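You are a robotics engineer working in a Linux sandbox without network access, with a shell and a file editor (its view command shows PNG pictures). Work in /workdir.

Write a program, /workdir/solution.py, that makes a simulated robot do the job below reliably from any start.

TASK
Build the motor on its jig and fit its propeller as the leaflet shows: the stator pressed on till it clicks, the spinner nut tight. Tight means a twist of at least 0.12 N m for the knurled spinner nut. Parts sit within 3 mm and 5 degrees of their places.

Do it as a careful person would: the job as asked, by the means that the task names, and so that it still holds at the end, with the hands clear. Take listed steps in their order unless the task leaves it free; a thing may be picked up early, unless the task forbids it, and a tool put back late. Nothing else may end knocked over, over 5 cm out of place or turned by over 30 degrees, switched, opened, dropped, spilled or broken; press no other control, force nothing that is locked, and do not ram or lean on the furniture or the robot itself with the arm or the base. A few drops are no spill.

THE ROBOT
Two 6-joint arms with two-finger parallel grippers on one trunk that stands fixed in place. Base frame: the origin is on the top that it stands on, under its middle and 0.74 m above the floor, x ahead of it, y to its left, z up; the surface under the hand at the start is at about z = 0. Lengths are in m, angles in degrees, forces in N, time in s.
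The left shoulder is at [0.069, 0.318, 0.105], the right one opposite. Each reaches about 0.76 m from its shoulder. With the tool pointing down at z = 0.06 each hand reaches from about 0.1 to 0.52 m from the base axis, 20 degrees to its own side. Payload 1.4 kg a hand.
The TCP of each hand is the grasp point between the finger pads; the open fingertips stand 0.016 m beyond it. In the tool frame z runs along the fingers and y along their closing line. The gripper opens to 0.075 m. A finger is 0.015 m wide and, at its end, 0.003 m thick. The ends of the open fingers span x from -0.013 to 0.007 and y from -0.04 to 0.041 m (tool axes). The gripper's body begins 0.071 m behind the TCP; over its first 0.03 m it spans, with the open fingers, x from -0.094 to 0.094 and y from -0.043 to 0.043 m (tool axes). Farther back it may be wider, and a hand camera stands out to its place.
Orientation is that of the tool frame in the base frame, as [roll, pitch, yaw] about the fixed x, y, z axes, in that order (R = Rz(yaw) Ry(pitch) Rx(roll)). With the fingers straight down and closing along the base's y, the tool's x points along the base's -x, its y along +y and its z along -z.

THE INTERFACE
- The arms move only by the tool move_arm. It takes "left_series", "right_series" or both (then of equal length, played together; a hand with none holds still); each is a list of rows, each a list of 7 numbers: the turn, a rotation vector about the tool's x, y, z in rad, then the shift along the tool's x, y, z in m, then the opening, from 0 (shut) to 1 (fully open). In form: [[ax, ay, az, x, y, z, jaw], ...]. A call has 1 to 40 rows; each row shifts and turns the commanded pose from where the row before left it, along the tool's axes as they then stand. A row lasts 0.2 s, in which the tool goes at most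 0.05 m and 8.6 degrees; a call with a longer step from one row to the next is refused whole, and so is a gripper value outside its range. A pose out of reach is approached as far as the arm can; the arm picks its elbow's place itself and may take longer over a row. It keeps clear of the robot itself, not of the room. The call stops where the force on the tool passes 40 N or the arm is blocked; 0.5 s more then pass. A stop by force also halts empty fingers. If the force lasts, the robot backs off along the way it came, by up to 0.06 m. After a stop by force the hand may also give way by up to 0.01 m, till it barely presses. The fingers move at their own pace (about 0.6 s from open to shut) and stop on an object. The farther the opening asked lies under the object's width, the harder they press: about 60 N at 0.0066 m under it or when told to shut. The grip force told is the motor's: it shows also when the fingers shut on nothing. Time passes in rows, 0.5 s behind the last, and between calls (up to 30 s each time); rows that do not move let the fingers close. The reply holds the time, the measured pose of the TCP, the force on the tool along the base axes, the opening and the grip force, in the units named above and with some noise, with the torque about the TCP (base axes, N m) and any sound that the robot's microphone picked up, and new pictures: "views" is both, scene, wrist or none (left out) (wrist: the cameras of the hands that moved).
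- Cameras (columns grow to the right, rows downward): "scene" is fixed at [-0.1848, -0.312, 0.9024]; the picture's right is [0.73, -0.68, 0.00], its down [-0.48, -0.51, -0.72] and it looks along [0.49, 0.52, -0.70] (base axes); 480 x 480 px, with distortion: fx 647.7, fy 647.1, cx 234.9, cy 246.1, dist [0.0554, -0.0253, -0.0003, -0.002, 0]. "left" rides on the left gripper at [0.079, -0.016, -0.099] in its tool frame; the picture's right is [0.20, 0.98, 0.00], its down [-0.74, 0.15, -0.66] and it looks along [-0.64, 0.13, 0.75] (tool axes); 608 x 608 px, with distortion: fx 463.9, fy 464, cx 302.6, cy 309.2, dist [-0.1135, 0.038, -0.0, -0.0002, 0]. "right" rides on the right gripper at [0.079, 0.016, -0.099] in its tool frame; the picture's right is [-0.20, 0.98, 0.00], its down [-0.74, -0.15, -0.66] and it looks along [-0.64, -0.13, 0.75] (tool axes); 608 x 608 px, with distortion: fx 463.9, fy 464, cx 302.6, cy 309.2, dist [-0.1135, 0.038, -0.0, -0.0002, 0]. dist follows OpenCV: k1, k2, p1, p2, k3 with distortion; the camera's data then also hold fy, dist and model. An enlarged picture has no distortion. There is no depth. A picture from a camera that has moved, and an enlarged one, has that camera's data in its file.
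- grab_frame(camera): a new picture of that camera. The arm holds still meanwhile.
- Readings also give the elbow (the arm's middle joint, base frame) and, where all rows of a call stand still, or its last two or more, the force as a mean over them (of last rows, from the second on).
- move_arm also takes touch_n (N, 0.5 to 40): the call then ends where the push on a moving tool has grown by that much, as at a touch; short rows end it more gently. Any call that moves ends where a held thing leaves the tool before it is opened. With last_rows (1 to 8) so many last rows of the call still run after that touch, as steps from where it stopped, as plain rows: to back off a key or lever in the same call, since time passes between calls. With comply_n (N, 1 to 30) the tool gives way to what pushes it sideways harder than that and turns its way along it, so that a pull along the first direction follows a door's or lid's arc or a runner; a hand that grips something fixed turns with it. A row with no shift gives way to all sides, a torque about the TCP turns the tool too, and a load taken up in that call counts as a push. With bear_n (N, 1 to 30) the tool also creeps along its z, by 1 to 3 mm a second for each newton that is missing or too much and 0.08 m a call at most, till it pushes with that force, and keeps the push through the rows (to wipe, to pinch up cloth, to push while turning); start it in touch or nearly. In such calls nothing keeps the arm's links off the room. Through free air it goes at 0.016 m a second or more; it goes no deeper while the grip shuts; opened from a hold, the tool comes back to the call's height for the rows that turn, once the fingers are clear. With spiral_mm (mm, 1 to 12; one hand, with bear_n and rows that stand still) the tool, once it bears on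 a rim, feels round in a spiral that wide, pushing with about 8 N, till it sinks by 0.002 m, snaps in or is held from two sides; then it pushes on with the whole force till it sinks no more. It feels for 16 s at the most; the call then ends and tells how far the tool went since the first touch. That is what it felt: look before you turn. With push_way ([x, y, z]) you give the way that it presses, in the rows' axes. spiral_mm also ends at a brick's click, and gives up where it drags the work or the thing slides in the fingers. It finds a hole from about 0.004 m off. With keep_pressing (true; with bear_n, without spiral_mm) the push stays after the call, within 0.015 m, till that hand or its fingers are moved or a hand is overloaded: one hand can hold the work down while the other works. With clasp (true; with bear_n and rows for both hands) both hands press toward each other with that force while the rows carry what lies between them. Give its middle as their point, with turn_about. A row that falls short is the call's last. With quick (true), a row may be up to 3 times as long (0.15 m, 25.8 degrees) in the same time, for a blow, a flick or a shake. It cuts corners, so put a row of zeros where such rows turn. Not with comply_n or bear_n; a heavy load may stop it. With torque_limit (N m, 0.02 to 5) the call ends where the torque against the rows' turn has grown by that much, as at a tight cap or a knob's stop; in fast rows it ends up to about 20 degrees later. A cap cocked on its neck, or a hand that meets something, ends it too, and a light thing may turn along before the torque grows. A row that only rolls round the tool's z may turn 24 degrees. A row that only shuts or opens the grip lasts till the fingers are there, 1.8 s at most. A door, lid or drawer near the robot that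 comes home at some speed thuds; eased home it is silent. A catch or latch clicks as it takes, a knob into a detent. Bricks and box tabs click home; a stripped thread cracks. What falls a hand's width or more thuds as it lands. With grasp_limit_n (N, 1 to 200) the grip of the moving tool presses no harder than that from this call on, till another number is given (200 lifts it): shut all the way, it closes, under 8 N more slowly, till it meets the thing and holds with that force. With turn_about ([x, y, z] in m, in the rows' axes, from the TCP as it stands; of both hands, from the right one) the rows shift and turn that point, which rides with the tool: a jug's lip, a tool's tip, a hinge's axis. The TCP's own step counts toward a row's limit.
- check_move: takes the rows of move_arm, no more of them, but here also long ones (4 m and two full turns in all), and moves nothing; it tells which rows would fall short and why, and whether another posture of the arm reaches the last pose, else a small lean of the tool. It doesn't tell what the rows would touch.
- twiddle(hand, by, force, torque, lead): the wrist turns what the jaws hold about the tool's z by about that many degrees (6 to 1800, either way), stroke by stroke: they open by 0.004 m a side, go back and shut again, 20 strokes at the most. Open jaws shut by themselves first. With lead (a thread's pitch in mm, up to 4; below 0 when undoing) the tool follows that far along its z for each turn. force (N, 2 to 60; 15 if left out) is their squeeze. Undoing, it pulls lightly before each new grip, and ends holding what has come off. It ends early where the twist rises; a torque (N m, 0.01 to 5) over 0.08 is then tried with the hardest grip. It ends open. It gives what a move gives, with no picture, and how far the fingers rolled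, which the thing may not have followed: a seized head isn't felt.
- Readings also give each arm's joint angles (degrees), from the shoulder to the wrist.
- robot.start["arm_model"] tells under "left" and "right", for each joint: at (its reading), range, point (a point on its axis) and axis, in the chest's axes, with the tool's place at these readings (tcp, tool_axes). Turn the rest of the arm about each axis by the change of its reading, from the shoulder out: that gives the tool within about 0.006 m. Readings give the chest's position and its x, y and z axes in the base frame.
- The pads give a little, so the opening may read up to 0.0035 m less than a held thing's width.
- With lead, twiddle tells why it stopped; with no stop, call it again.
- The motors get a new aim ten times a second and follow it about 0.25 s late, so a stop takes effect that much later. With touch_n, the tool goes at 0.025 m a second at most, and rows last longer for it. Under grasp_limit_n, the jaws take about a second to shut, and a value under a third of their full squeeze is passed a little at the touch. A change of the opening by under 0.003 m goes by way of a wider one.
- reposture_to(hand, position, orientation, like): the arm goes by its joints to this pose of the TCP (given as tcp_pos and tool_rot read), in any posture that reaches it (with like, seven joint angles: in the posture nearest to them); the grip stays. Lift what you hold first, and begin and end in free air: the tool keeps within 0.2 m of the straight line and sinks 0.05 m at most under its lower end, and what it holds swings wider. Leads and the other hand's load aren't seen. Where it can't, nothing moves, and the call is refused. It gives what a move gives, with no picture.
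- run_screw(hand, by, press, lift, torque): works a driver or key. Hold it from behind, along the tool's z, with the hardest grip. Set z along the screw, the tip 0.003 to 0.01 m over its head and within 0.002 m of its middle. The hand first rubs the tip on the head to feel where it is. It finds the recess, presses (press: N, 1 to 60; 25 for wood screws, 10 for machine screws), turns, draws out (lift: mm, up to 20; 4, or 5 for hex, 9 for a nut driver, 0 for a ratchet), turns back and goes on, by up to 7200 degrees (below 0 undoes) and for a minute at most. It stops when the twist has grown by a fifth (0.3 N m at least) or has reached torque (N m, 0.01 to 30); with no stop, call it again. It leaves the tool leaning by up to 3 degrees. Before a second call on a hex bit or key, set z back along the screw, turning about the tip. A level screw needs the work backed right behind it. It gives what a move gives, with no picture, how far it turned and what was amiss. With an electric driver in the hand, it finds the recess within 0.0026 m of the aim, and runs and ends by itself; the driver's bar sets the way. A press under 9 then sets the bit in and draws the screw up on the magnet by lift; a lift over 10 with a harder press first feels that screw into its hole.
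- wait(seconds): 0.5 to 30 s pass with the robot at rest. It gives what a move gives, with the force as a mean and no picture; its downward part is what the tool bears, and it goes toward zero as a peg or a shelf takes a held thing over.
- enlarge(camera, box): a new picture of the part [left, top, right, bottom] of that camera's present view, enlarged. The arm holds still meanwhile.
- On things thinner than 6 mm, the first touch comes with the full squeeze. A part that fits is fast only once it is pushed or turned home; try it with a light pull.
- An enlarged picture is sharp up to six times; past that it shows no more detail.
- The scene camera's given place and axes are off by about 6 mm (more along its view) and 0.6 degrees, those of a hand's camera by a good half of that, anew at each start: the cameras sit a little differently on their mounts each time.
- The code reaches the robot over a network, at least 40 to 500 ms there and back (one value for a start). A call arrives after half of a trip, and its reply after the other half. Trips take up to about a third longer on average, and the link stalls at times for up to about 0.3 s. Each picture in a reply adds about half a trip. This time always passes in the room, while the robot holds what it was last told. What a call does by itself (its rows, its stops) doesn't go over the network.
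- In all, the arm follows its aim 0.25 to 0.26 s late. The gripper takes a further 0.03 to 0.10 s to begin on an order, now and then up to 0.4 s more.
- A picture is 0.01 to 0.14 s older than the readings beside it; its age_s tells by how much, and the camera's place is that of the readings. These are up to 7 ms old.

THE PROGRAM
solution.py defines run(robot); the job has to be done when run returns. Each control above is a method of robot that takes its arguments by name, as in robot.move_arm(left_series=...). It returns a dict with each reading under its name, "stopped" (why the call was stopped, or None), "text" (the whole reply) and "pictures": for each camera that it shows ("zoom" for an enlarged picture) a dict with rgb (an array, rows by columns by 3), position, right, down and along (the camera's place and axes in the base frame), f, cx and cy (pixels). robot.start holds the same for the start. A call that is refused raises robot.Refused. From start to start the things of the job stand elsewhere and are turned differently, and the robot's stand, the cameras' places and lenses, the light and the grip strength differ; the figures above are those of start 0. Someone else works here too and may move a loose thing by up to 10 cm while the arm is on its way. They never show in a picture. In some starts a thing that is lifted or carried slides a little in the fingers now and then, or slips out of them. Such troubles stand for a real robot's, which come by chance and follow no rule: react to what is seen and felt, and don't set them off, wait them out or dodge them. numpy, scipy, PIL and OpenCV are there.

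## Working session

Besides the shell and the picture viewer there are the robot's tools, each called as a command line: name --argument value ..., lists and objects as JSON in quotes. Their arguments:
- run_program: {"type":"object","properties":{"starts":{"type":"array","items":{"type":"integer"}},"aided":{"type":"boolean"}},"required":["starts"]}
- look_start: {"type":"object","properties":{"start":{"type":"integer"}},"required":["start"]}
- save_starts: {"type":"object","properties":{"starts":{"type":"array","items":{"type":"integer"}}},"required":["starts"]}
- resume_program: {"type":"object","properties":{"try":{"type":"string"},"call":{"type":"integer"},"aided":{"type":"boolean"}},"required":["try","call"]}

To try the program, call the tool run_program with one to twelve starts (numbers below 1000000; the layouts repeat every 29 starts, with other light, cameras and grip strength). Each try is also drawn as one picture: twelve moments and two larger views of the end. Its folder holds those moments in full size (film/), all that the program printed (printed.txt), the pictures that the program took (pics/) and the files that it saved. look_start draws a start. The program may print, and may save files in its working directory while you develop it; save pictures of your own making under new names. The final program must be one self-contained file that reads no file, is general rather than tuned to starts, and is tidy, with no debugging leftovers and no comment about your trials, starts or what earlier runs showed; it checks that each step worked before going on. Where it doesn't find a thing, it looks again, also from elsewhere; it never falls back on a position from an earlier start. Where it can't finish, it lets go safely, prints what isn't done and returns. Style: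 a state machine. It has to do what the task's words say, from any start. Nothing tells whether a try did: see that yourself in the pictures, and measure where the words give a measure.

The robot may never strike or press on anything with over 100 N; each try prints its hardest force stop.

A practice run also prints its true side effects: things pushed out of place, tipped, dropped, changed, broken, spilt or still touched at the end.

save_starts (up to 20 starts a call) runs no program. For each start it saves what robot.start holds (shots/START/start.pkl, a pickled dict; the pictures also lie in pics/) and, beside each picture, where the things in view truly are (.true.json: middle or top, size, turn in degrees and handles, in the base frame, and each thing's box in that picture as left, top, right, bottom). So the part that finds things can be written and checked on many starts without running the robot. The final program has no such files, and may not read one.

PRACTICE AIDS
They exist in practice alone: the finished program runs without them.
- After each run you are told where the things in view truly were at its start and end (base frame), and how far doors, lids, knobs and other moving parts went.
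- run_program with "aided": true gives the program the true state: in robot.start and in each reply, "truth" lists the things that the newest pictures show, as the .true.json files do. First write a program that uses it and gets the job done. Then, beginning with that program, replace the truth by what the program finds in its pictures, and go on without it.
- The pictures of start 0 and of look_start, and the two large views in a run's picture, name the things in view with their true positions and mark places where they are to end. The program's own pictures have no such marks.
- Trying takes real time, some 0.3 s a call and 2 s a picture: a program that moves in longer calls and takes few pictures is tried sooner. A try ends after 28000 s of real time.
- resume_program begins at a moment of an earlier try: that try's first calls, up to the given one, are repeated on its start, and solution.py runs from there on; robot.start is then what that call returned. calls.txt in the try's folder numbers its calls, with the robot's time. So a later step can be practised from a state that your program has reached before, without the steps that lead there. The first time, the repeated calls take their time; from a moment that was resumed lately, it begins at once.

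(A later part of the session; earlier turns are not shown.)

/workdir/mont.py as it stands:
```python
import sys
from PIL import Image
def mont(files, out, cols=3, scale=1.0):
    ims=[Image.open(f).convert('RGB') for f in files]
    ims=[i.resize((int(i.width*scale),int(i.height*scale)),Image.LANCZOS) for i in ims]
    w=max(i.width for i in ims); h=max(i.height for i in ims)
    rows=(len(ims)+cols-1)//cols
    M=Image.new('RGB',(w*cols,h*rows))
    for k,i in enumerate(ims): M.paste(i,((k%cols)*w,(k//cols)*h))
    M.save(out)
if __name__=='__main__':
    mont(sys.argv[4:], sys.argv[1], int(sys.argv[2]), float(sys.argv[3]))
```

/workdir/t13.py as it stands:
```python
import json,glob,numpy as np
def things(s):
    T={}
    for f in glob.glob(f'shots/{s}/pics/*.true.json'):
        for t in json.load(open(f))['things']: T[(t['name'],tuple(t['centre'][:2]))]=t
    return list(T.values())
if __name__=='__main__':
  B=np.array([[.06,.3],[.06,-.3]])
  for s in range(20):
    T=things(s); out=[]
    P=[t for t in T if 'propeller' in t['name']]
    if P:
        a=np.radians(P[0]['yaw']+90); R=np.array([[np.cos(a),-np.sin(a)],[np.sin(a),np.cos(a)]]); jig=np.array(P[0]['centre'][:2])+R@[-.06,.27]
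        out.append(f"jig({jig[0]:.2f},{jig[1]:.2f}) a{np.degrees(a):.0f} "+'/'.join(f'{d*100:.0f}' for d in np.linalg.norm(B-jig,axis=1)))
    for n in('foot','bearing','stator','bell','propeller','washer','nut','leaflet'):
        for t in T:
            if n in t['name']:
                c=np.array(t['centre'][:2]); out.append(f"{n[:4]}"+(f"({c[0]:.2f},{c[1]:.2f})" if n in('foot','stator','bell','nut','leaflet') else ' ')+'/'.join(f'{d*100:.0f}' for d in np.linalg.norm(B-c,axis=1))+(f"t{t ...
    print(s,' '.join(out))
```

View /workdir/runs/024_start17/film.png

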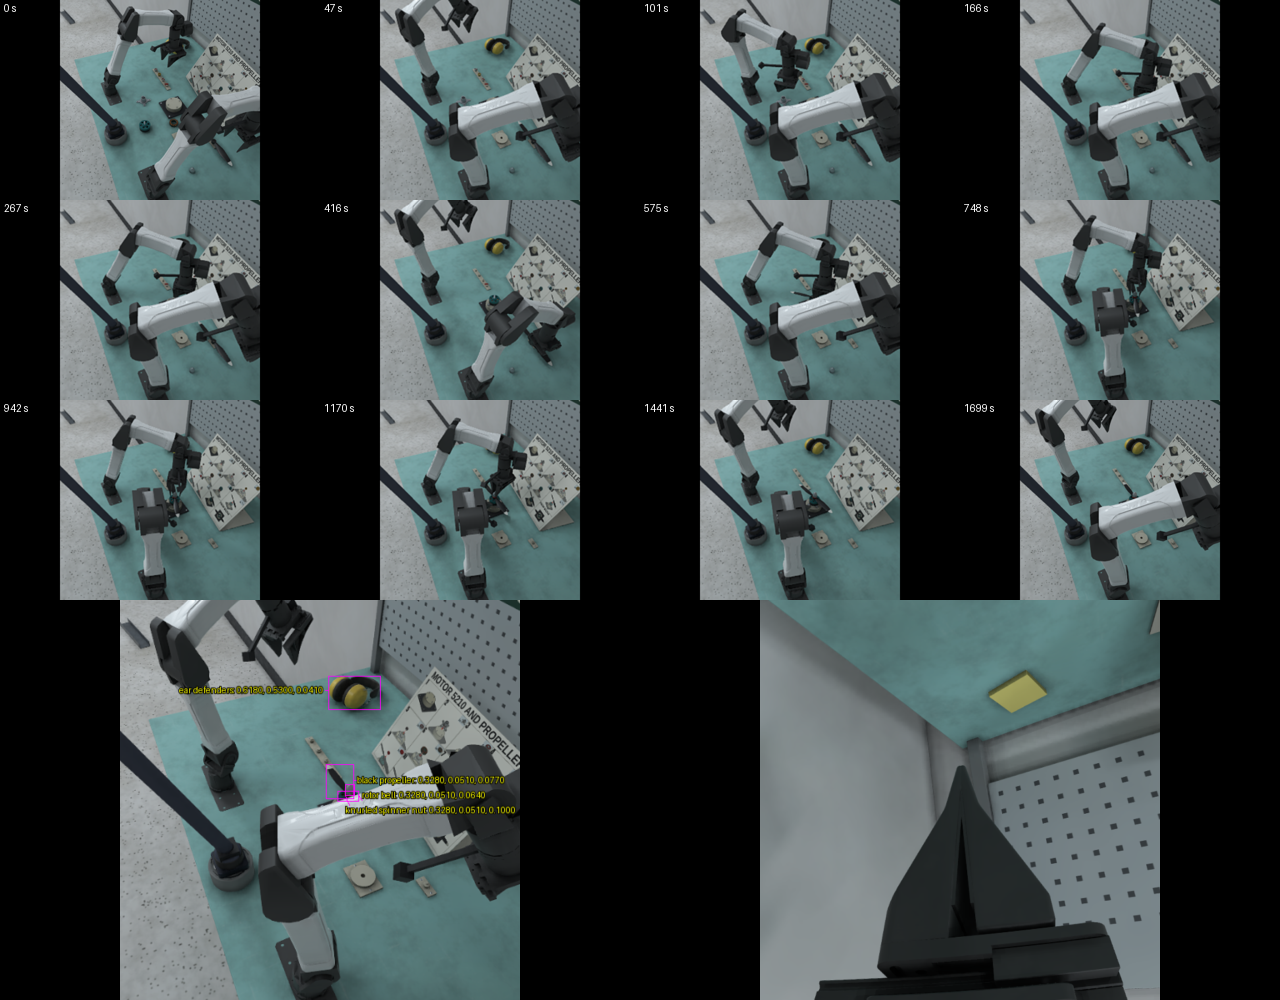

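```bash
cd /workdir; sed -n '434,450p;486,534p;664,690p' runs/024_start17/out.txt | cut -c1-330
```

```text
 683.6 == BRACE spinner nut
 685.9    route left 0 stops to [312.8  64.4 173.2] crowd 0.0 slack 4.8
 687.8    blades [327.5  50.7  74.7] [-2.3 -0.1] 172.9
 687.8    route left 0 stops to [304.7 391.8 288.8] crowd 0.0 slack 2.9
 693.7    route right 2 stops to [260.2   5.9  75.9] crowd 0.0 slack 5.0
 700.9    #228 jig with the foot [325.3  54.2   3. ] tilt [ 0.3 -0.5] yaw 90.0 sup 0.48 moved [-3.7  4.7  2.8]
 700.9    #229 rotor bell [325.7  54.2  39.8] tilt [ 0.4 -0.5] yaw 93.6 sup 0.61 moved [0.4 0.2 0.2]
 706.9    #230 jig with the foot [326.   53.4   2.8] tilt [ 0.3 -0.6] yaw 89.7 sup 0.43 moved [ 0.7 -0.7 -0.2]
 706.9    #231 rotor bell [325.9  53.3  39.3] tilt [ 0.5 -0.3] yaw 94.3 sup 0.61 moved [-0.5 -0.2 -0.3]
 714.1    reply right right joints allow a turn about the tool's z of: [180.0, -50.0] F [-11.7  -9.1   4.9] T [0.05, 0.04, 0.04] roll -59.3
 714.1    TRUTH nut (128.0, 0.104) bell (-155.0, 0.064) washer (-101.0, 0.084) prop (81.0, 0.077)
 714.1    route left 0 stops to [327.7  50.2 152.4] crowd 0.0 slack 3.5
 718.2    #232 spinner nut [328.   51.   91.6] tilt [-1.4 -1.4] yaw 89.5 sup 0.91 moved [ 0.   0.9 -1.1]
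 720.5    #233 spinner nut [327.7  51.2  91.6] tilt [-1.4 -1.5] yaw 89.5 sup 0.89 moved [-0.3  0.2  0. ]
 728.5    #234 spinner nut [327.9  50.4  91.7] tilt [-1.  -1.7] yaw 89.5 sup 0.89 moved [ 0.2 -0.8  0.1]
 730.8    closed [ 0.4 -0.9 21.6] w 20.5 52.0
 739.9    reply left left joints allow a turn about the tool's z of: [40.0, -200.0] F [ 1.  -1.9  6.8] T [0.04, -0.01, 0.03] roll -69.9
 934.8    PROBE 0.06 199.7 False nut (178.0, 0.101) bell (-167.0, 0.064) washer (-112.0, 0.085) prop (69.0, 0.077) set()
 944.7    #241 spinner nut [327.   49.7  88.3] tilt [-1.9 -2.4] yaw 89.5 sup 0.86 moved [-0.1 -0.5 -0.2]
 947.0    closed [ 1.3 -1.4 23. ] w 20.4 51.7
 955.5    reply left left joints allow a turn about the tool's z of: [180.0, -60.0] | stopped in row 18 (left hand): the torque grew by the amount asked; the commanded pose is now the measured one F [ 0.2  0.3 -0.4] T [0.12, 0.0, -0.01] roll 52.2
 958.3    nut turned 41.3 True total 1439
 958.3    PROBE 0.06 41.3 True nut (137.0, 0.1) bell (-168.0, 0.064) washer (-113.0, 0.085) prop (68.0, 0.077) set()
 963.9    #242 spinner nut [327.7  50.5  88.1] tilt [-2.8 -0.1] yaw 89.6 sup 0.82 moved [ 0.6  0.8 -0.2]
 966.2    closed [-0.1  1.2 21.2] w 20.5 52.5
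 968.9    reply left left joints allow a turn about the tool's z of: [130.0, -110.0] | stopped in row 3 (left hand): the torque grew by the amount asked; the commanded pose is now the measured one F [ 1.5 -0.2  0.7] T [0.01, 0.0, 0.05] roll 8.3
 971.6    nut turned 4.3 True total 1481
 971.6    PROBE 0.06 4.3 True nut (134.0, 0.1) bell (-168.0, 0.064) washer (-113.0, 0.085) prop (68.0, 0.077) set()
 975.8    #243 spinner nut [328.1  50.9  88.2] tilt [-3.3 -1.1] yaw 89.6 sup 0.82 moved [0.5 0.4 0.1]
 978.1    closed [ 0.1  0.8 23. ] w 20.2 52.1
 980.5    reply left left joints allow a turn about the tool's z of: [130.0, -110.0] | stopped in row 3 (left hand): the torque grew by the amount asked; the commanded pose is now the measured one F [ 0.9 -0.1  0.6] T [-0.01, 0.0, 0.0] roll 11.0
 983.2    nut turned 1.9 True total 1485
 983.2    PROBE 0.1 1.9 True nut (133.0, 0.1) bell (-168.0, 0.064) washer (-113.0, 0.085) prop (68.0, 0.077) set()
 986.5    #244 spinner nut [327.3  50.   88.6] tilt [-3.6 -1.1] yaw 89.6 sup 0.82 moved [-0.8 -0.8  0.3]
 988.8    closed [-0.3  0.2 22.9] w 20.0 52.1
1002.8    reply left left joints allow a turn about the tool's z of: [30.0, -200.0] F [ 1.  -3.1  4.2] T [0.02, 0.1, 0.05] roll -77.4
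1006.3    reply left left joints allow a turn about the tool's z of: [20.0, -220.0] F [-1.3  1.7  2.3] T [0.03, 0.04, 0.16] roll -96.6
1008.5    nut turned 117.5 False total 1487
1008.5    PROBE 0.15 117.5 False nut (16.0, 0.1) bell (79.0, 0.064) washer (-150.0, 0.085) prop (30.0, 0.077) set()
1015.6    #245 spinner nut [329.9  50.7  89.2] tilt [-2.  -0.6] yaw 89.6 sup 0.66 moved [2.6 0.7 0.7]
1018.4    closed [-1.6  2.  21.9] w 20.6 52.6
1023.4    reply left left joints allow a turn about the tool's z of: [100.0, -140.0] | stopped in row 11 (left hand): the torque grew by the amount asked; the commanded pose is now the measured one F [1.1 0.5 1.3] T [0.05, 0.07, -0.05] roll -14.8
1026.2    nut turned 22.8 True total 1604
1026.2    PROBE 0.15 22.8 True nut (-7.0, 0.101) bell (57.0, 0.065) washer (-152.0, 0.085) prop (28.0, 0.078) set()
1031.0    #246 spinner nut [330.5  48.5  88.5] tilt [-2.7  0.4] yaw 89.6 sup 0.81 moved [ 0.6 -2.2 -0.7]
1033.2    closed [-2.  -1.  21.7] w 20.8 51.9
1044.4    reply left left joints allow a turn about the tool's z of: [40.0, -200.0] F [-1.  -0.5  3.5] T [-0.05, 0.06, 0.13] roll -75.7
1046.5    nut turned 78.2 False total 1627
1046.5    PROBE 0.2 78.2 False nut (-85.0, 0.1) bell (-19.0, 0.064) washer (-154.0, 0.085) prop (26.0, 0.077) set()
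1046.5 !! TROUBLE TIGHTEN there is no room to turn the nut
1046.5 == RECOVER spinner nut
1055.9 == BRACE spinner nut
1055.9    route right 2 stops to [ 306.9 -388.4  289.8] crowd 0.0 slack 2.9
1065.4    route left 0 stops to [312.8  64.4 173.2] crowd 0.0 slack 4.8
1069.3    blades [330.1  50.9  74.7] [-3.1 -0.3] 0.4
1069.3    route left 0 stops to [304.7 391.8 288.8] crowd 0.0 slack 2.9
1075.1    route right 2 stops to [260.2   5.9  75.9] crowd 0.01 slack 5.0
1082.0    #247 jig with the foot [324.6  54.4   3.2] tilt [ 0.4 -0.6] yaw 90.1 sup 0.45 moved [-4.4  5.   2.9]
1082.0    #248 rotor bell [326.3  53.4  39.7] tilt [ 0.4 -0.5] yaw 111.4 sup 0.6 moved [ 1.6 -0.9 -0.1]
1087.4    #249 jig with the foot [325.8  53.3   3. ] tilt [ 0.4 -0.7] yaw 93.0 sup 0.41 moved [ 1.3 -1.2 -0.2]
1087.4    #250 rotor bell [327.6  52.6  39.3] tilt [ 0.5 -0.5] yaw 92.7 sup 0.68 moved [ 0.   0.4 -0.2]
1095.0    reply right right joints allow a turn about the tool's z of: [180.0, -50.0] F [-14.7 -10.6   5. ] T [0.09, 0.07, -0.03] roll -60.0
1095.0 !! TROUBLE BRACE the fingertips do not rest on the bell
1095.0 == RECOVER spinner nut
1101.1 == BRACE spinner nut
1101.1    route right 0 stops to [ 306.9 -388.4  289.8] crowd 0.0 slack 2.9
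1510.2    nut turned 1.6 True total 3477
1510.2    PROBE 0.15 1.6 True nut (145.0, 0.1) bell (-146.0, 0.064) washer (-90.0, 0.085) prop (90.0, 0.077) set()
1514.0    #288 spinner nut [328.6  49.8  87.9] tilt [-1.6  1.1] yaw 89.6 sup 0.91 moved [-0.9 -1.4 -0.1]
1516.7    closed [-0.3 -1.2 22.7] w 20.7 51.3
1527.8    reply left left joints allow a turn about the tool's z of: [40.0, -200.0] F [-1.9  0.   4.3] T [-0.02, -0.02, 0.08] roll -75.7
1529.9    nut turned 79.8 False total 3478
1529.9    PROBE 0.2 79.8 False nut (65.0, 0.1) bell (135.0, 0.064) washer (-127.0, 0.084) prop (53.0, 0.077) set()
1536.3    #289 spinner nut [329.6  51.1  88.1] tilt [-1.8  1.2] yaw 89.6 sup 0.88 moved [1.  1.2 0.2]
1539.1    closed [ 0.3  1.4 21.7] w 20.1 51.6
1544.7    reply left left joints allow a turn about the tool's z of: [100.0, -140.0] | stopped in row 10 (left hand): the torque grew by the amount asked; the commanded pose is now the measured one F [-0.3  1.5 -0.5] T [-0.03, 0.05, 0.0] roll -19.0
1547.3    nut turned 18.6 True total 3558
1547.3    PROBE 0.2 18.6 True nut (47.0, 0.1) bell (122.0, 0.064) washer (-125.0, 0.084) prop (55.0, 0.077) set()
1555.4    reply left left joints allow a turn about the tool's z of: [110.0, -130.0] F [-4.6  4.  -1.4] T [-0.04, -0.03, -0.05] roll -7.0
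1556.4    PROBE UNDO 0.05 False 13.1 nut (62.0, 0.108) bell (137.0, 0.072) washer (-111.0, 0.093) prop (69.0, 0.085)
1558.6    route left 2 stops to [329.4  51.2 146.9] crowd 0.0 slack 5.2
1562.5    #290 spinner nut [330.6  51.   88.5] tilt [-1.7  1. ] yaw 89.6 sup 0.9 moved [ 0.9 -0.1  0.4]
1564.8    #291 spinner nut [329.5  51.6  88.3] tilt [-1.2  0.8] yaw 89.6 sup 0.93 moved [-1.   0.7 -0.2]
1569.1    #292 spinner nut [328.8  49.7  88.6] tilt [-1.6  1. ] yaw 89.6 sup 0.89 moved [-0.8 -1.9  0.3]
1572.6    #293 spinner nut [328.7  49.6  88.3] tilt [-1.5  1.1] yaw 89.6 sup 0.88 moved [-0.1 -0.1 -0.3]
1574.8    closed [-1.4 -0.3 22.5] w 19.9 52.1
1586.2    reply left left joints allow a turn about the tool's z of: [40.0, -200.0] F [ 1.9 -3.5  6.5] T [0.0, 0.11, 0.09] roll -74.1
1588.3    nut turned 78.8 False total 3577
1588.3    PROBE 0.26 78.8 False nut (-17.0, 0.1) bell (59.0, 0.064) washer (-128.0, 0.084) prop (52.0, 0.077) set()
1593.9    #294 spinner nut [330.   51.5  88.1] tilt [-1.7  2.2] yaw 89.6 sup 0.89 moved [ 1.3  1.9 -0.2]
1601.9    #295 spinner nut [328.6  50.1  87.8] tilt [-0.4  1.7] yaw 89.6 sup 0.86 moved [-1.3 -1.5 -0.2]
1604.6    closed [ 0.7 -1.9 21.8] w 20.4 51.6
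1613.2    reply left left joints allow a turn about the tool's z of: [40.0, -200.0] F [ 1.7 -2.   6.6] T [-0.01, 0.05, 0.03] roll -74.9
```

```bash
cd /workdir; grep -v "about" runs/024_start1/out.txt | cut -c1-230 | head -150
```

```text
   0.0 == WAKE motor foot
   7.5    route left 0 stops to [319.6 254.2 292.3] crowd 0.0 slack 2.9
  11.0    route right 0 stops to [ 307.7 -390.2  292.3] crowd 0.0 slack 2.8
  16.0 == SCOUT motor foot
  16.0    route right 0 stops to [ 312.3 -107.2  324.4] crowd 0.0 slack 2.9
  21.4 == SCOUT motor foot
  21.4    route right 0 stops to [174.2 -20.7 254.4] crowd 0.0 slack 3.1
  25.7 == SCOUT motor foot
  25.7 == GAUGE motor foot
  25.7    route right 0 stops to [ 307.7 -390.2  292.3] crowd 0.0 slack 2.9
  31.5    route left 0 stops to [205.7 -69.  224. ] crowd 0.0 slack 3.7
  35.8    #4 jig [ 276.5 -134.    22.8] tilt [-0.8  5.8] yaw 2.9 sup 0.84 moved [-0.  -0.  -0.2]
  35.8    route left 0 stops to [284.4   5.5 219.6] crowd 0.0 slack 7.7
  44.0    #6 jig [272.3 -96.4   1.6] tilt [-0.3  0. ] yaw 3.0 sup 0.79 moved [0.2 0.5 0.4]
  44.0    route left 0 stops to [304.1 262.6 278.2] crowd 0.0 slack 2.9
  51.1    route right 0 stops to [ 252.7 -191.3  211.6] crowd 0.0 slack 3.6
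  56.8    #8 jig [ 296.8 -101.9    6.4] tilt [-4.4  2. ] yaw 1.7 sup 0.76 moved [ 0.2  0.1 -0.5]
  56.8    route right 0 stops to [214.6 -90.7 187.2] crowd 0.0 slack 6.8
  65.1    #10 jig [267.9 -92.3   0.4] tilt [ 0.4 -0. ] yaw 2.0 sup 0.79 moved [-0.  -0.1 -0.3]
  65.1    route right 0 stops to [269.2 -92.4  99.6] crowd 0.0 slack 8.4
  71.2    #12 jig [269.  -90.8   1.5] tilt [0.2 0.1] yaw 2.3 sup 0.82 moved [ 0.1 -0.   0. ]
  71.2    offsets [ 0.37 -3.5  -9.81  5.72  1.53  1.44] [-0.46 -2.77 -3.23  1.81  3.92  0.44] [270.1 -91.3   0.3] [ 0.1 -0. ]
  71.2 == SURVEY motor foot
  71.2    route right 0 stops to [ 337.  -402.6  252.1] crowd 0.0 slack 3.2
  86.6 == SURVEY motor foot
  86.6    route right 0 stops to [ 303.4 -378.3  288. ] crowd 0.0 slack 2.9
  93.9    route left 0 stops to [321.1 193.9 236.9] crowd 0.0 slack 2.7
  98.8 == SURVEY motor foot
  98.8    route left 0 stops to [106.6  19.5 239.5] crowd 0.09 slack 3.0
 111.0 == SURVEY motor foot
 111.0 == FIND motor foot
 111.0 == INSPECT motor foot
 111.0    grasp by right direct True roll -80 lean 0 strip 
 111.0    route left 0 stops to [286.3 389.9 278.4] crowd 0.0 slack 2.9
 121.4    route right 2 stops to [ 24.9 120.2 120.8] crowd 0.17 slack 4.4
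 130.2    #17 motor foot [ 15.6 147.8   7.9] tilt [-0.3 -1.3] yaw 81.2 sup 0.88 moved [ 0.1 -0.2  0.4]
 130.2    grasp by right direct True roll -110 lean 0 strip 
 130.2 == GRASP motor foot
 130.2    route right 2 stops to [ 15.5 147.5  67.9] crowd 6.0 slack 4.9
 139.2    #18 motor foot [ 17.7 147.    7.7] tilt [-0.3 -1.2] yaw 81.0 sup 0.85 moved [ 2.1 -0.8 -0.3]
 141.9    #19 motor foot [ 17.6 147.    7.7] tilt [-0.3 -1.2] yaw 81.0 sup 0.86 moved [-0.  -0.1  0.1]
 263.0    #20 motor foot [ 16.3 147.    7.7] tilt [-0.4 -1.2] yaw 81.2 sup 0.87 moved [-1.4  0.1 -0. ]
 405.2    #21 motor foot [ 15.9 147.4   8.2] tilt [-0.3 -1.3] yaw 81.3 sup 0.87 moved [-0.4  0.4  0.5]
 559.2    #22 motor foot [ 16.1 147.2   8.1] tilt [-0.3 -1.2] yaw 81.2 sup 0.85 moved [ 0.2 -0.1 -0.2]
 562.2 !! TROUBLE GRASP the fingers did not close on the motor foot
 562.2 == RECOVER motor foot
 576.1 == FIND motor foot
 576.1 == INSPECT motor foot
 576.1    grasp by right direct True roll -110 lean 0 strip 
 576.1    route right 2 stops to [ 28.1 124.6 126.3] crowd 2.53 slack 6.4
 583.1    #24 motor foot [ 15.  148.    8.2] tilt [-0.3 -1.4] yaw 81.2 sup 0.89 moved [-0.6  0.2  0.2]
 583.1    grasp by right direct True roll -110 lean 0 strip 
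 583.1 == GRASP motor foot
 583.1    route right 2 stops to [ 15.  147.6  68.2] crowd 5.68 slack 3.2
 592.4    #25 motor foot [ 17.3 146.7   7.5] tilt [-0.3 -1.2] yaw 81.0 sup 0.85 moved [ 2.3 -1.3 -0.7]
 595.0    #26 motor foot [ 17.3 146.7   7.4] tilt [-0.3 -1.1] yaw 81.0 sup 0.87 moved [-0.  -0.  -0.1]
 715.8    #27 motor foot [ 15.6 147.1   7.7] tilt [-0.3 -1.2] yaw 81.3 sup 0.87 moved [-1.7  0.4  0.3]
 852.5    #28 motor foot [ 16.1 147.2   7.9] tilt [-0.3 -1.2] yaw 81.2 sup 0.87 moved [0.5 0.1 0.1]
1003.2    #29 motor foot [ 15.8 147.5   8.1] tilt [-0.3 -1.3] yaw 81.2 sup 0.82 moved [-0.3  0.4  0.3]
1006.0 !! TROUBLE GRASP the fingers did not close on the motor foot
1006.0 == RECOVER motor foot
1019.8 == FIND motor foot
1019.8 == INSPECT motor foot
1019.8    grasp by right direct True roll -110 lean 0 strip 
1019.8    route right 2 stops to [  4.3 139.6 128.9] crowd 5.61 slack 4.5
1025.2    #31 motor foot [ 18.7 146.9   8.5] tilt [-0.3 -1.3] yaw 80.9 sup 0.14 moved [ 3.6 -1.2  0.3]
1025.2    #32 motor foot [ 19.  147.6   7.6] tilt [-0.2 -1.5] yaw 80.8 sup 0.14 moved [ 4.  -0.4 -0.6]
1025.2 == FIND motor foot
1025.2    route right 0 stops to [166.2 -26.5 246.6] crowd 1.89 slack 3.2
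1034.2 == FIND motor foot
1034.2    route right 0 stops to [ 91.9   8.6 315.8] crowd 0.0 slack 2.9
1039.0 == FIND motor foot
1039.0 == INSPECT motor foot
1039.0    grasp by right direct True roll -110 lean 0 strip 
1039.0    route right 2 stops to [  6.3 138.7 124.3] crowd 5.81 slack 2.9
1050.5    #36 motor foot [ 16.1 146.2   7.2] tilt [-0.6 -1.3] yaw 81.1 sup 0.86 moved [-1.  -1.8  4.4]
1050.5    grasp by right direct True roll -110 lean 0 strip 
1050.5 == GRASP motor foot
1050.5    route right 2 stops to [ 16.  145.8  67.2] crowd 5.58 slack 5.1
1057.2    #37 motor foot [ 16.5 145.9   7.1] tilt [-0.6 -1.2] yaw 81.0 sup 0.86 moved [ 0.3 -0.3 -0.1]
1059.7    #38 motor foot [ 16.5 145.9   7.2] tilt [-0.6 -1.2] yaw 81.0 sup 0.86 moved [0.  0.  0.1]
1192.1    #39 motor foot [ 18.4 148.7   7.1] tilt [-0.9 -1.3] yaw 74.7 sup 0.15 moved [ 1.9  2.8 -0.1]
1192.1    #40 motor foot [ 14.8 158.4   1.1] tilt [-0.7 -1.3] yaw 63.5 sup 0.3 moved [-1.7 12.5 -6.1]
1192.1 !! TROUBLE GRASP the motor foot is not to be seen where it should be
1192.1 == RECOVER motor foot
1202.2 == FIND motor foot
1202.2 == INSPECT motor foot
1202.2    grasp by right direct True roll -110 lean 0 strip 
1202.2    route right 2 stops to [  5.4 137.8 128. ] crowd 0.23 slack 5.1
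1206.5    #42 motor foot [ 19.2 160.8   3.8] tilt [-0.9 -0.3] yaw 80.3 sup 0.94 moved [-0.1 -0.   0.1]
1206.5    grasp by right direct True roll -110 lean 0 strip 
1206.5 == GRASP motor foot
1206.5    route right 2 stops to [ 18.9 160.7  63.8] crowd 0.92 slack 9.1
1214.7    #43 motor foot [ 17.7 153.5   6.4] tilt [-1.1 -1.4] yaw 80.3 sup 0.14 moved [-1.5 -7.3  2.6]
1214.7    #44 motor foot [ 30.8 139.9  -1.1] tilt [-2.1 -0.6] yaw 39.5 sup 0.2 moved [ 11.6 -20.9  -4.9]
1214.7 !! TROUBLE GRASP the motor foot is not to be seen where it should be
1214.7 == RECOVER motor foot
1221.7 == FIND motor foot
1221.7 == INSPECT motor foot
1221.7    grasp by left direct False roll -110 lean 0 strip 
1221.7    route right 2 stops to [ 303.4 -378.3  288. ] crowd 0.44 slack 2.9
1231.1    route left 0 stops to [ 10.7 182.3 132.4] crowd 0.0 slack 3.3
1236.3    #46 motor foot [ 15.8 153.3  13.9] tilt [-0.9 -0.2] yaw 80.2 sup 0.04 moved [-3.4 -7.5 10.1]
1236.3    #47 motor foot [ 22.5 138.9  -4.1] tilt [-0.9 -0.7] yaw 85.9 sup 0.09 moved [  3.4 -22.   -7.9]
1236.3 == FIND motor foot
1236.3 == INSPECT motor foot
1236.3    grasp by right direct True roll 30 lean -3 strip 
1236.3    route left 0 stops to [286.3 389.9 278.4] crowd 0.0 slack 2.9
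1246.4    route right 0 stops to [ 32.8  70.3 119.9] crowd 2.3 slack 3.7
1253.2    #49 motor foot [18.9 89.7  6.2] tilt [-0.1 -1.2] yaw 5.6 sup 0.88 moved [ 0.2 -0.1  0.6]
1253.2    grasp by right direct True roll 40 lean -3 strip 
1253.2 == GRASP motor foot
1253.2    route right 0 stops to [18.3 89.9 66.5] crowd 1.24 slack 6.8
1258.7    #50 motor foot [18.5 87.5  5.6] tilt [-0.2 -0.7] yaw 5.8 sup 0.93 moved [-0.4 -2.2 -0.6]
1261.5    #51 motor foot [18.9 89.5  6.6] tilt [-0.  -1.1] yaw 5.6 sup 0.86 moved [0.3 2.  1. ]
1265.2    #52 motor foot [18.4 89.8  6.1] tilt [-0.1 -1. ] yaw 5.7 sup 0.88 moved [-0.5  0.3 -0.6]
1268.0    closed [-2.  -1.2 32.6] w 23.5 50.5
1269.6    #53 motor foot [17.7 87.7 20.4] tilt [ 0.1 -0.1] yaw 5.5 sup 0.89 moved [0.  0.1 0.3]
1269.6 == FIT motor foot
1269.6    route right 2 stops to [270.2 -91.3  89.6] crowd 1.37 slack 3.3
1277.9    #54 motor foot [273.1 -90.6  56.3] tilt [-0.5  0.3] yaw -93.0 sup 0.29 moved [ 3.4  1.5 -0.3]
1277.9    #55 motor foot [277.1 -86.1  48.7] tilt [-0.9 -1.1] yaw -88.0 sup 0.38 moved [ 7.4  6.1 -7.9]
1277.9 !! TROUBLE FIT the motor foot is not to be seen between the fingers
1277.9 == RECOVER motor foot
1282.9 == RELAY motor foot
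1282.9    route right 0 stops to [140.1  20.  107.3] crowd 0.0 slack 5.7
1287.4    #56 motor foot [140.9  22.5  75.9] tilt [0.3 1.4] yaw -54.3 sup 0.22 moved [-0.   2.4 -0. ]
1287.4    #57 motor foot [144.2  28.3  68.2] tilt [-0.1 -0.1] yaw -56.7 sup 0.32 moved [ 3.2  8.1 -7.7]
1287.4 !! TROUBLE RELAY the motor foot is not to be seen between the fingers
1287.4 == RECOVER motor foot
1293.1 == RELAY motor foot
1293.1    route right 0 stops to [140.1  20.  107.3] crowd 0.0 slack 5.7
1296.5    #58 motor foot [139.5  21.6  74.3] tilt [0.6 1.2] yaw -53.7 sup 0.21 moved [-0.2  2.4  0.2]
1296.5    #59 motor foot [142.9  27.2  66.4] tilt [0.1 0.3] yaw -56.4 sup 0.32 moved [ 3.1  8.1 -7.7]
1296.5 !! TROUBLE RELAY the motor foot is not to be seen between the fingers
1296.5 == FINISH motor foot
1296.5 == RELAY motor foot
1296.5    route right 0 stops to [140.1  20.  107.3] crowd 0.0 slack 5.7
1301.5    #60 motor foot [140.2  23.6  75.3] tilt [0.5 1.2] yaw -53.8 sup 0.21 moved [-0.   2.4 -0. ]
1301.5    #61 motor foot [143.3  29.4  67.6] tilt [ 0.1 -0. ] yaw -56.2 sup 0.33 moved [ 3.1  8.2 -7.7]
1301.5 !! TROUBLE FINISH the motor foot is not to be seen between the fingers
1301.5 == FINISH motor foot
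1307.1    route right 0 stops to [ 303.4 -378.3  288. ] crowd 0.0 slack 2.9
1312.2 END cpu 58
```

View /workdir/runs/024_start1/film.png

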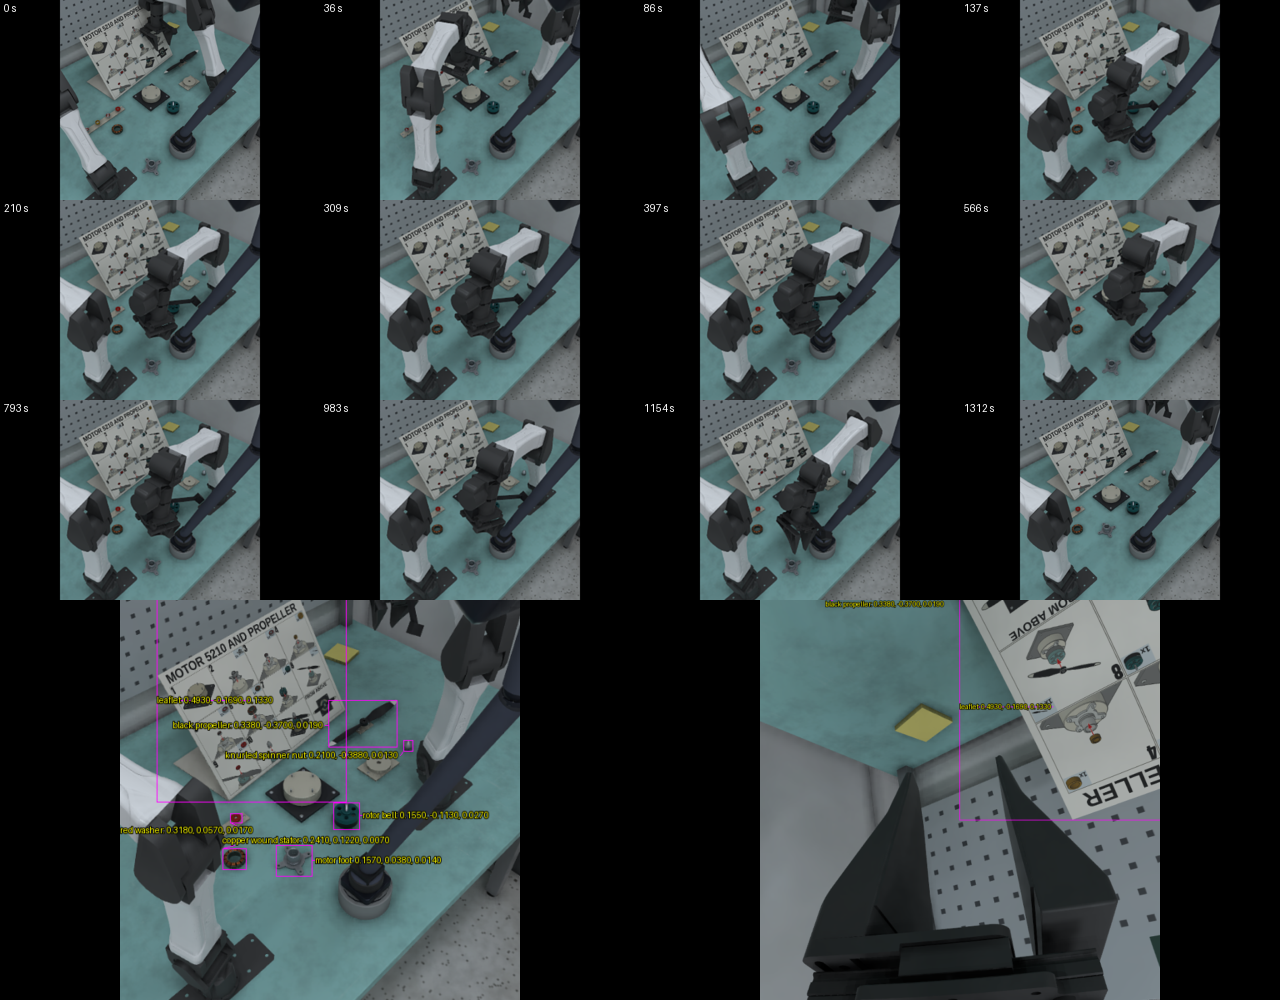

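```bash
cd /workdir; ls runs/024_start1 | head -100 | tr '\n' ' '; sed -n 75,110p runs/024_start1/calls.txt | cut -c1-300; python3 t13.py | cut -c1-200
```

```text
calls.txt film film.png out.txt pics printed.txt s001.jpg s002.jpg s003.jpg s004.jpg s005.jpg s006.jpg s007.jpg s008.jpg s009.jpg s010.jpg s011.jpg s012.jpg s013.jpg s014.jpg s015.jpg s016.jpg s017.jpg s018.jpg s019.jpg s020.jpg s021.jpg s022.jpg s023.jpg s024.jpg s025.jpg s026.jpg s027.jpg s028.jpg s029.jpg s030.jpg s031.jpg s031.pkl s032.jpg s032.pkl s033.jpg s034.jpg s035.jpg s036.jpg s037.jpg s038.jpg s039.jpg s039.pkl s040.jpg s040.pkl s041.jpg s042.jpg s043.jpg s043.pkl s044.jpg s044.pkl s045.jpg s046.jpg s046.pkl s047.jpg s047.pkl s048.jpg s049.jpg s050.jpg s051.jpg s052.jpg s053.jpg s054.jpg s054.pkl s055.jpg s055.pkl s056.jpg s056.pkl s057.jpg s057.pkl s058.jpg s058.pkl s059.jpg s059.pkl s060.jpg s060.pkl s061.jpg s061.pkl solution.py 75 156.9 s move_arm
76 158.1 s move_arm
77 166.9 s move_arm
78 170.7 s move_arm
79 171.9 s move_arm
80 180.8 s move_arm
81 185.0 s move_arm
82 186.2 s move_arm
83 195.0 s move_arm
84 199.6 s move_arm
85 200.8 s move_arm
86 209.6 s move_arm
87 214.6 s move_arm
88 215.8 s move_arm
89 224.7 s move_arm
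90 230.3 s move_arm
91 231.5 s move_arm
92 240.3 s move_arm
93 246.3 s move_arm
94 247.5 s move_arm
95 256.4 s move_arm
96 263.0 s move_arm
97 263.3 s enlarge
98 264.6 s move_arm
99 265.8 s move_arm
100 274.6 s move_arm
101 281.6 s move_arm
102 282.8 s move_arm
103 291.6 s move_arm
104 298.8 s move_arm
105 300.1 s move_arm
106 308.9 s move_arm
107 316.4 s move_arm
108 317.7 s move_arm
109 326.5 s move_arm
110 333.7 s move_arm
0 jig(0.33,0.30) a0 27/66 foot(0.28,0.70)46/102 bear 44/96 bear 37/87 stat(0.22,0.23)17/55 bell(0.29,0.45)28/79 prop 42/47 wash 35/82 nut(0.47,0.10)45/57
1 jig(0.28,-0.10) a0 46/30 foot(0.03,0.14)17/44 bear 27/57 bear 32/48 stat(0.24,0.12)25/46 bell(0.15,-0.11)42/21 prop 73/29 wash 35/44 nut(0.21,-0.39)70/17 leaf(0.49,-0.17)64/45
2 jig(0.33,-0.05) a0 44/37 foot(0.17,0.05)27/37 bear 31/64 bear 34/55 stat(0.35,0.05)38/46 bell(0.51,-0.26)71/45 prop 70/33 wash 36/51 nut(0.25,-0.15)49/24 leaf(0.60,0.07)59/66
3 jig(0.28,0.25) a0 22/59 foot(0.12,0.58)29/88 bear 36/89 bear 30/80 stat(0.41,0.56)43/92 bell(0.40,0.17)36/58 prop 42/39 wash 28/75 nut(0.39,0.23)34/63
4 jig(0.33,-0.05) a0 44/37 foot(0.24,0.07)29/42 bear 31/63t38 bear 35/53 stat(0.16,-0.21)52/13 bell(0.47,-0.06)55/47 prop 70/33 wash 36/51 nut(0.34,-0.16)54/31 leaf(0.65,-0.06)69/63
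5 jig(0.33,0.05) a0 37/44 foot(0.14,0.16)16/47 bear 31/73 bear 31/64 stat(0.19,-0.04)37/29 bell(0.30,0.18)27/54 prop 61/34 wash 32/59 nut(0.34,-0.32)68/28 leaf(0.61,0.06)60/66
6 jig(0.28,-0.10) a0 46/30 foot(0.02,0.12)18/42 bear 27/57 bear 32/48 stat(0.13,-0.02)33/29 bell(0.25,-0.24)57/20 prop 73/29 wash 35/44 nut(0.35,-0.21)59/30 leaf(0.56,-0.01)59/57
7 jig(0.33,0.10) a0 33/48 foot(0.15,0.12)20/43 bear 33/78 bear 31/68 stat(0.43,0.07)44/52 bell(0.53,-0.20)69/48 prop 57/35 wash 31/64 nut(0.40,-0.00)46/45 leaf(0.60,0.16)56/71
8 jig(0.33,-0.15) a0 52/31 foot(0.21,0.11)24/44 bear 34/56 bear 38/48 stat(0.17,-0.21)53/14 bell(0.45,-0.09)55/44 prop 79/35 wash 43/43 leaf(0.64,-0.20)76/58
9 jig(0.23,0.20) a0 20/53 foot(0.12,0.51)22/81 bear 30/84 bear 23/74 stat(0.28,0.62)39/95 bell(0.35,-0.01)43/41 prop 43/32 wash 22/69 nut(0.28,0.09)31/45 leaf(0.50,0.33)44/77
10 jig(0.33,-0.15) a0 52/31 foot(0.28,-0.03)39/35 bear 34/56 bear 39/47 stat(0.16,-0.03)34/29 bell(0.17,-0.14)45/19 prop 79/35 wash 43/43 nut(0.16,-0.49)80/22 leaf(0.55,-0.19)69/51
11 jig(0.33,0.05) a0 37/44 foot(0.20,0.12)22/44 bear 31/73 bear 31/64 stat(0.18,-0.07)39/26 bell(0.23,-0.26)58/17 prop 61/34 wash 32/59 nut(0.33,-0.16)53/30 leaf(0.58,0.01)60/61
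12 jig(0.33,0.20) a0 29/57 foot(0.23,0.57)32/89 bear 37/87 bear 33/77 stat(0.23,0.31)17/64 bell(0.45,-0.01)49/48 prop 49/40 wash 31/73 nut(0.19,-0.04)37/29 leaf(0.60,0.16)56/71
13 jig(0.34,0.09) a-45 35/48 foot(0.42,0.40)37/79 bear 53/78 bear 46/68 stat(0.32,0.22)27/59 bell(0.39,0.17)36/58 prop 47/20 wash 44/63 nut(0.10,0.07)23/37 leaf(0.43,-0.16)59/40
14 jig(0.33,-0.05) a0 44/37 foot(0.25,0.18)22/52 bear 31/63t34 bear 34/55 stat(0.42,-0.13)56/40 bell(0.19,-0.05)37/28 prop 70/33 wash 36/51 nut(0.34,-0.20)57/30 leaf(0.56,-0.12)65/54
15 jig(0.28,0.20) a0 24/55 foot(0.16,0.48)21/78 bear 33/85 bear 28/75 stat(0.14,0.38)11/68 bell(0.10,-0.03)33/27 prop 46/36 wash 26/71 nut(0.40,0.11)39/53 leaf(0.56,0.10)53/64
16 jig(0.33,-0.05) a0 44/37 foot(0.17,-0.05)37/27 bear 31/64 bear 34/55 bell(0.46,-0.24)67/40 prop 70/33 wash 36/51 nut(0.23,-0.15)48/23 leaf(0.62,0.06)61/66
17 jig(0.33,0.05) a0 37/44 foot(0.20,0.16)20/48 bear 31/73 bear 31/64 stat(0.28,-0.05)41/33 bell(0.14,-0.01)32/30 prop 61/34 wash 32/61t30 nut(0.23,-0.29)62/17 leaf(0.58,0.02)59/61
18 jig(0.33,0.25) a0 27/61 foot(0.10,0.56)27/86 bear 41/92 bear 35/83 stat(0.19,0.21)16/53 bell(0.18,0.07)26/39 prop 46/43 wash 33/77 nut(0.45,0.12)43/57
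19 jig(0.28,0.25) a0 22/59 foot(0.42,0.49)41/87 bear 37/90 bear 30/80 stat(0.16,0.45)18/76 bell(0.41,0.27)35/67 prop 42/39 wash 29/77t27 nut(0.19,-0.07)39/27
```

```bash
cd /workdir; R=runs/024_start1; python3 mont.py v/m1.png 4 0.55 $R/s020.jpg $R/s052.jpg $R/s053.jpg $R/s054.jpg $R/s055.jpg $R/s056.jpg $R/s057.jpg $R/s049.jpg; grep -rn "check_move" *.py | head; grep -rhn "fall short\|fell short\|short" runs/*/out.txt | cut -c1-260 | sed 's/^[0-9]*: *[0-9.]* *//' | cut -c1-200 | sort | uniq -c | sort -rn | head -20
```

```text
e1.py:17:    print(robot.check_move(left_series=[[0,0,0,-0.3,0,0,1]]))
e1.py:18:    print(robot.check_move(left_series=[[0,0,0,-0.03,0,0,1]]))
      1 unload t 993.0 p [339.8 293.8 108.7] F [-6.8, -4.2, 18.1] T [-0.39, -1.05, 0.1] w 20.5 59.9 left hand out of reach, approached as far as the arm can: row 1 (row 1: joint 4 at its end (1 is at the shou
      1 unload t 992.0 p [339.6 293.8 108.6] F [-9.4, -4.4, 17.5] T [-0.36, -1.09, 0.18] w 20.5 59.6 left hand out of reach, approached as far as the arm can: row 1 (row 1: joint 4 at its end (1 is at the sho
      1 unload t 991.0 p [339.5 293.8 108.6] F [-11.6, -4.6, 17.6] T [-0.37, -1.16, 0.15] w 20.5 59.5 left hand out of reach, approached as far as the arm can: row 1 (row 1: joint 4 at its end (1 is at the sh
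      1 unload t 990.1 p [339.5 293.7 108.4] F [-11.0, -4.5, 19.3] T [-0.43, -1.22, 0.16] w 20.5 60.5 left hand out of reach, approached as far as the arm can: row 6 (row 6: joint 4 at its end (1 is at the sh
      1 unload t 956.6 p [339.6 293.6 108.8] F [-4.4, -1.6, 11.2] T [-0.13, -0.52, 0.1] w 21.0 60.2 left hand out of reach, approached as far as the arm can: row 1 (row 1: joint 4 at its end (1 is at the shou
      1 unload t 955.6 p [339.7 293.5 108.7] F [-3.1, -2.4, 13.4] T [-0.14, -0.48, 0.14] w 21.0 60.5 left hand out of reach, approached as far as the arm can: row 1 (row 1: joint 4 at its end (1 is at the sho
      1 unload t 954.6 p [339.7 293.5 108.6] F [-2.3, -2.1, 13.9] T [-0.14, -0.42, 0.14] w 21.1 60.3 left hand out of reach, approached as far as the arm can: row 2 (row 2: joint 4 at its end (1 is at the sho
      1 unload t 953.4 p [339.6 293.5 108.6] F [-8.0, -1.8, 13.6] T [-0.16, -0.68, 0.11] w 21.1 59.9 left hand out of reach, approached as far as the arm can: row 3 (row 3: joint 4 at its end (1 is at the sho
      1 unload t 728.7 p [337.8 297.  110.5] F [-1.8, -3.3, 5.9] T [-0.15, 0.06, 0.04] w 20.3 59.9 left hand out of reach, approached as far as the arm can: row 2 (row 2: joint 4 at its end (1 is at the shoul
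      1 unload t 727.7 p [338.  296.9 110.3] F [-3.3, -4.2, 7.3] T [-0.14, 0.0, 0.07] w 20.3 59.8 left hand out of reach, approached as far as the arm can: row 1 (row 1: joint 4 at its end (1 is at the should
```

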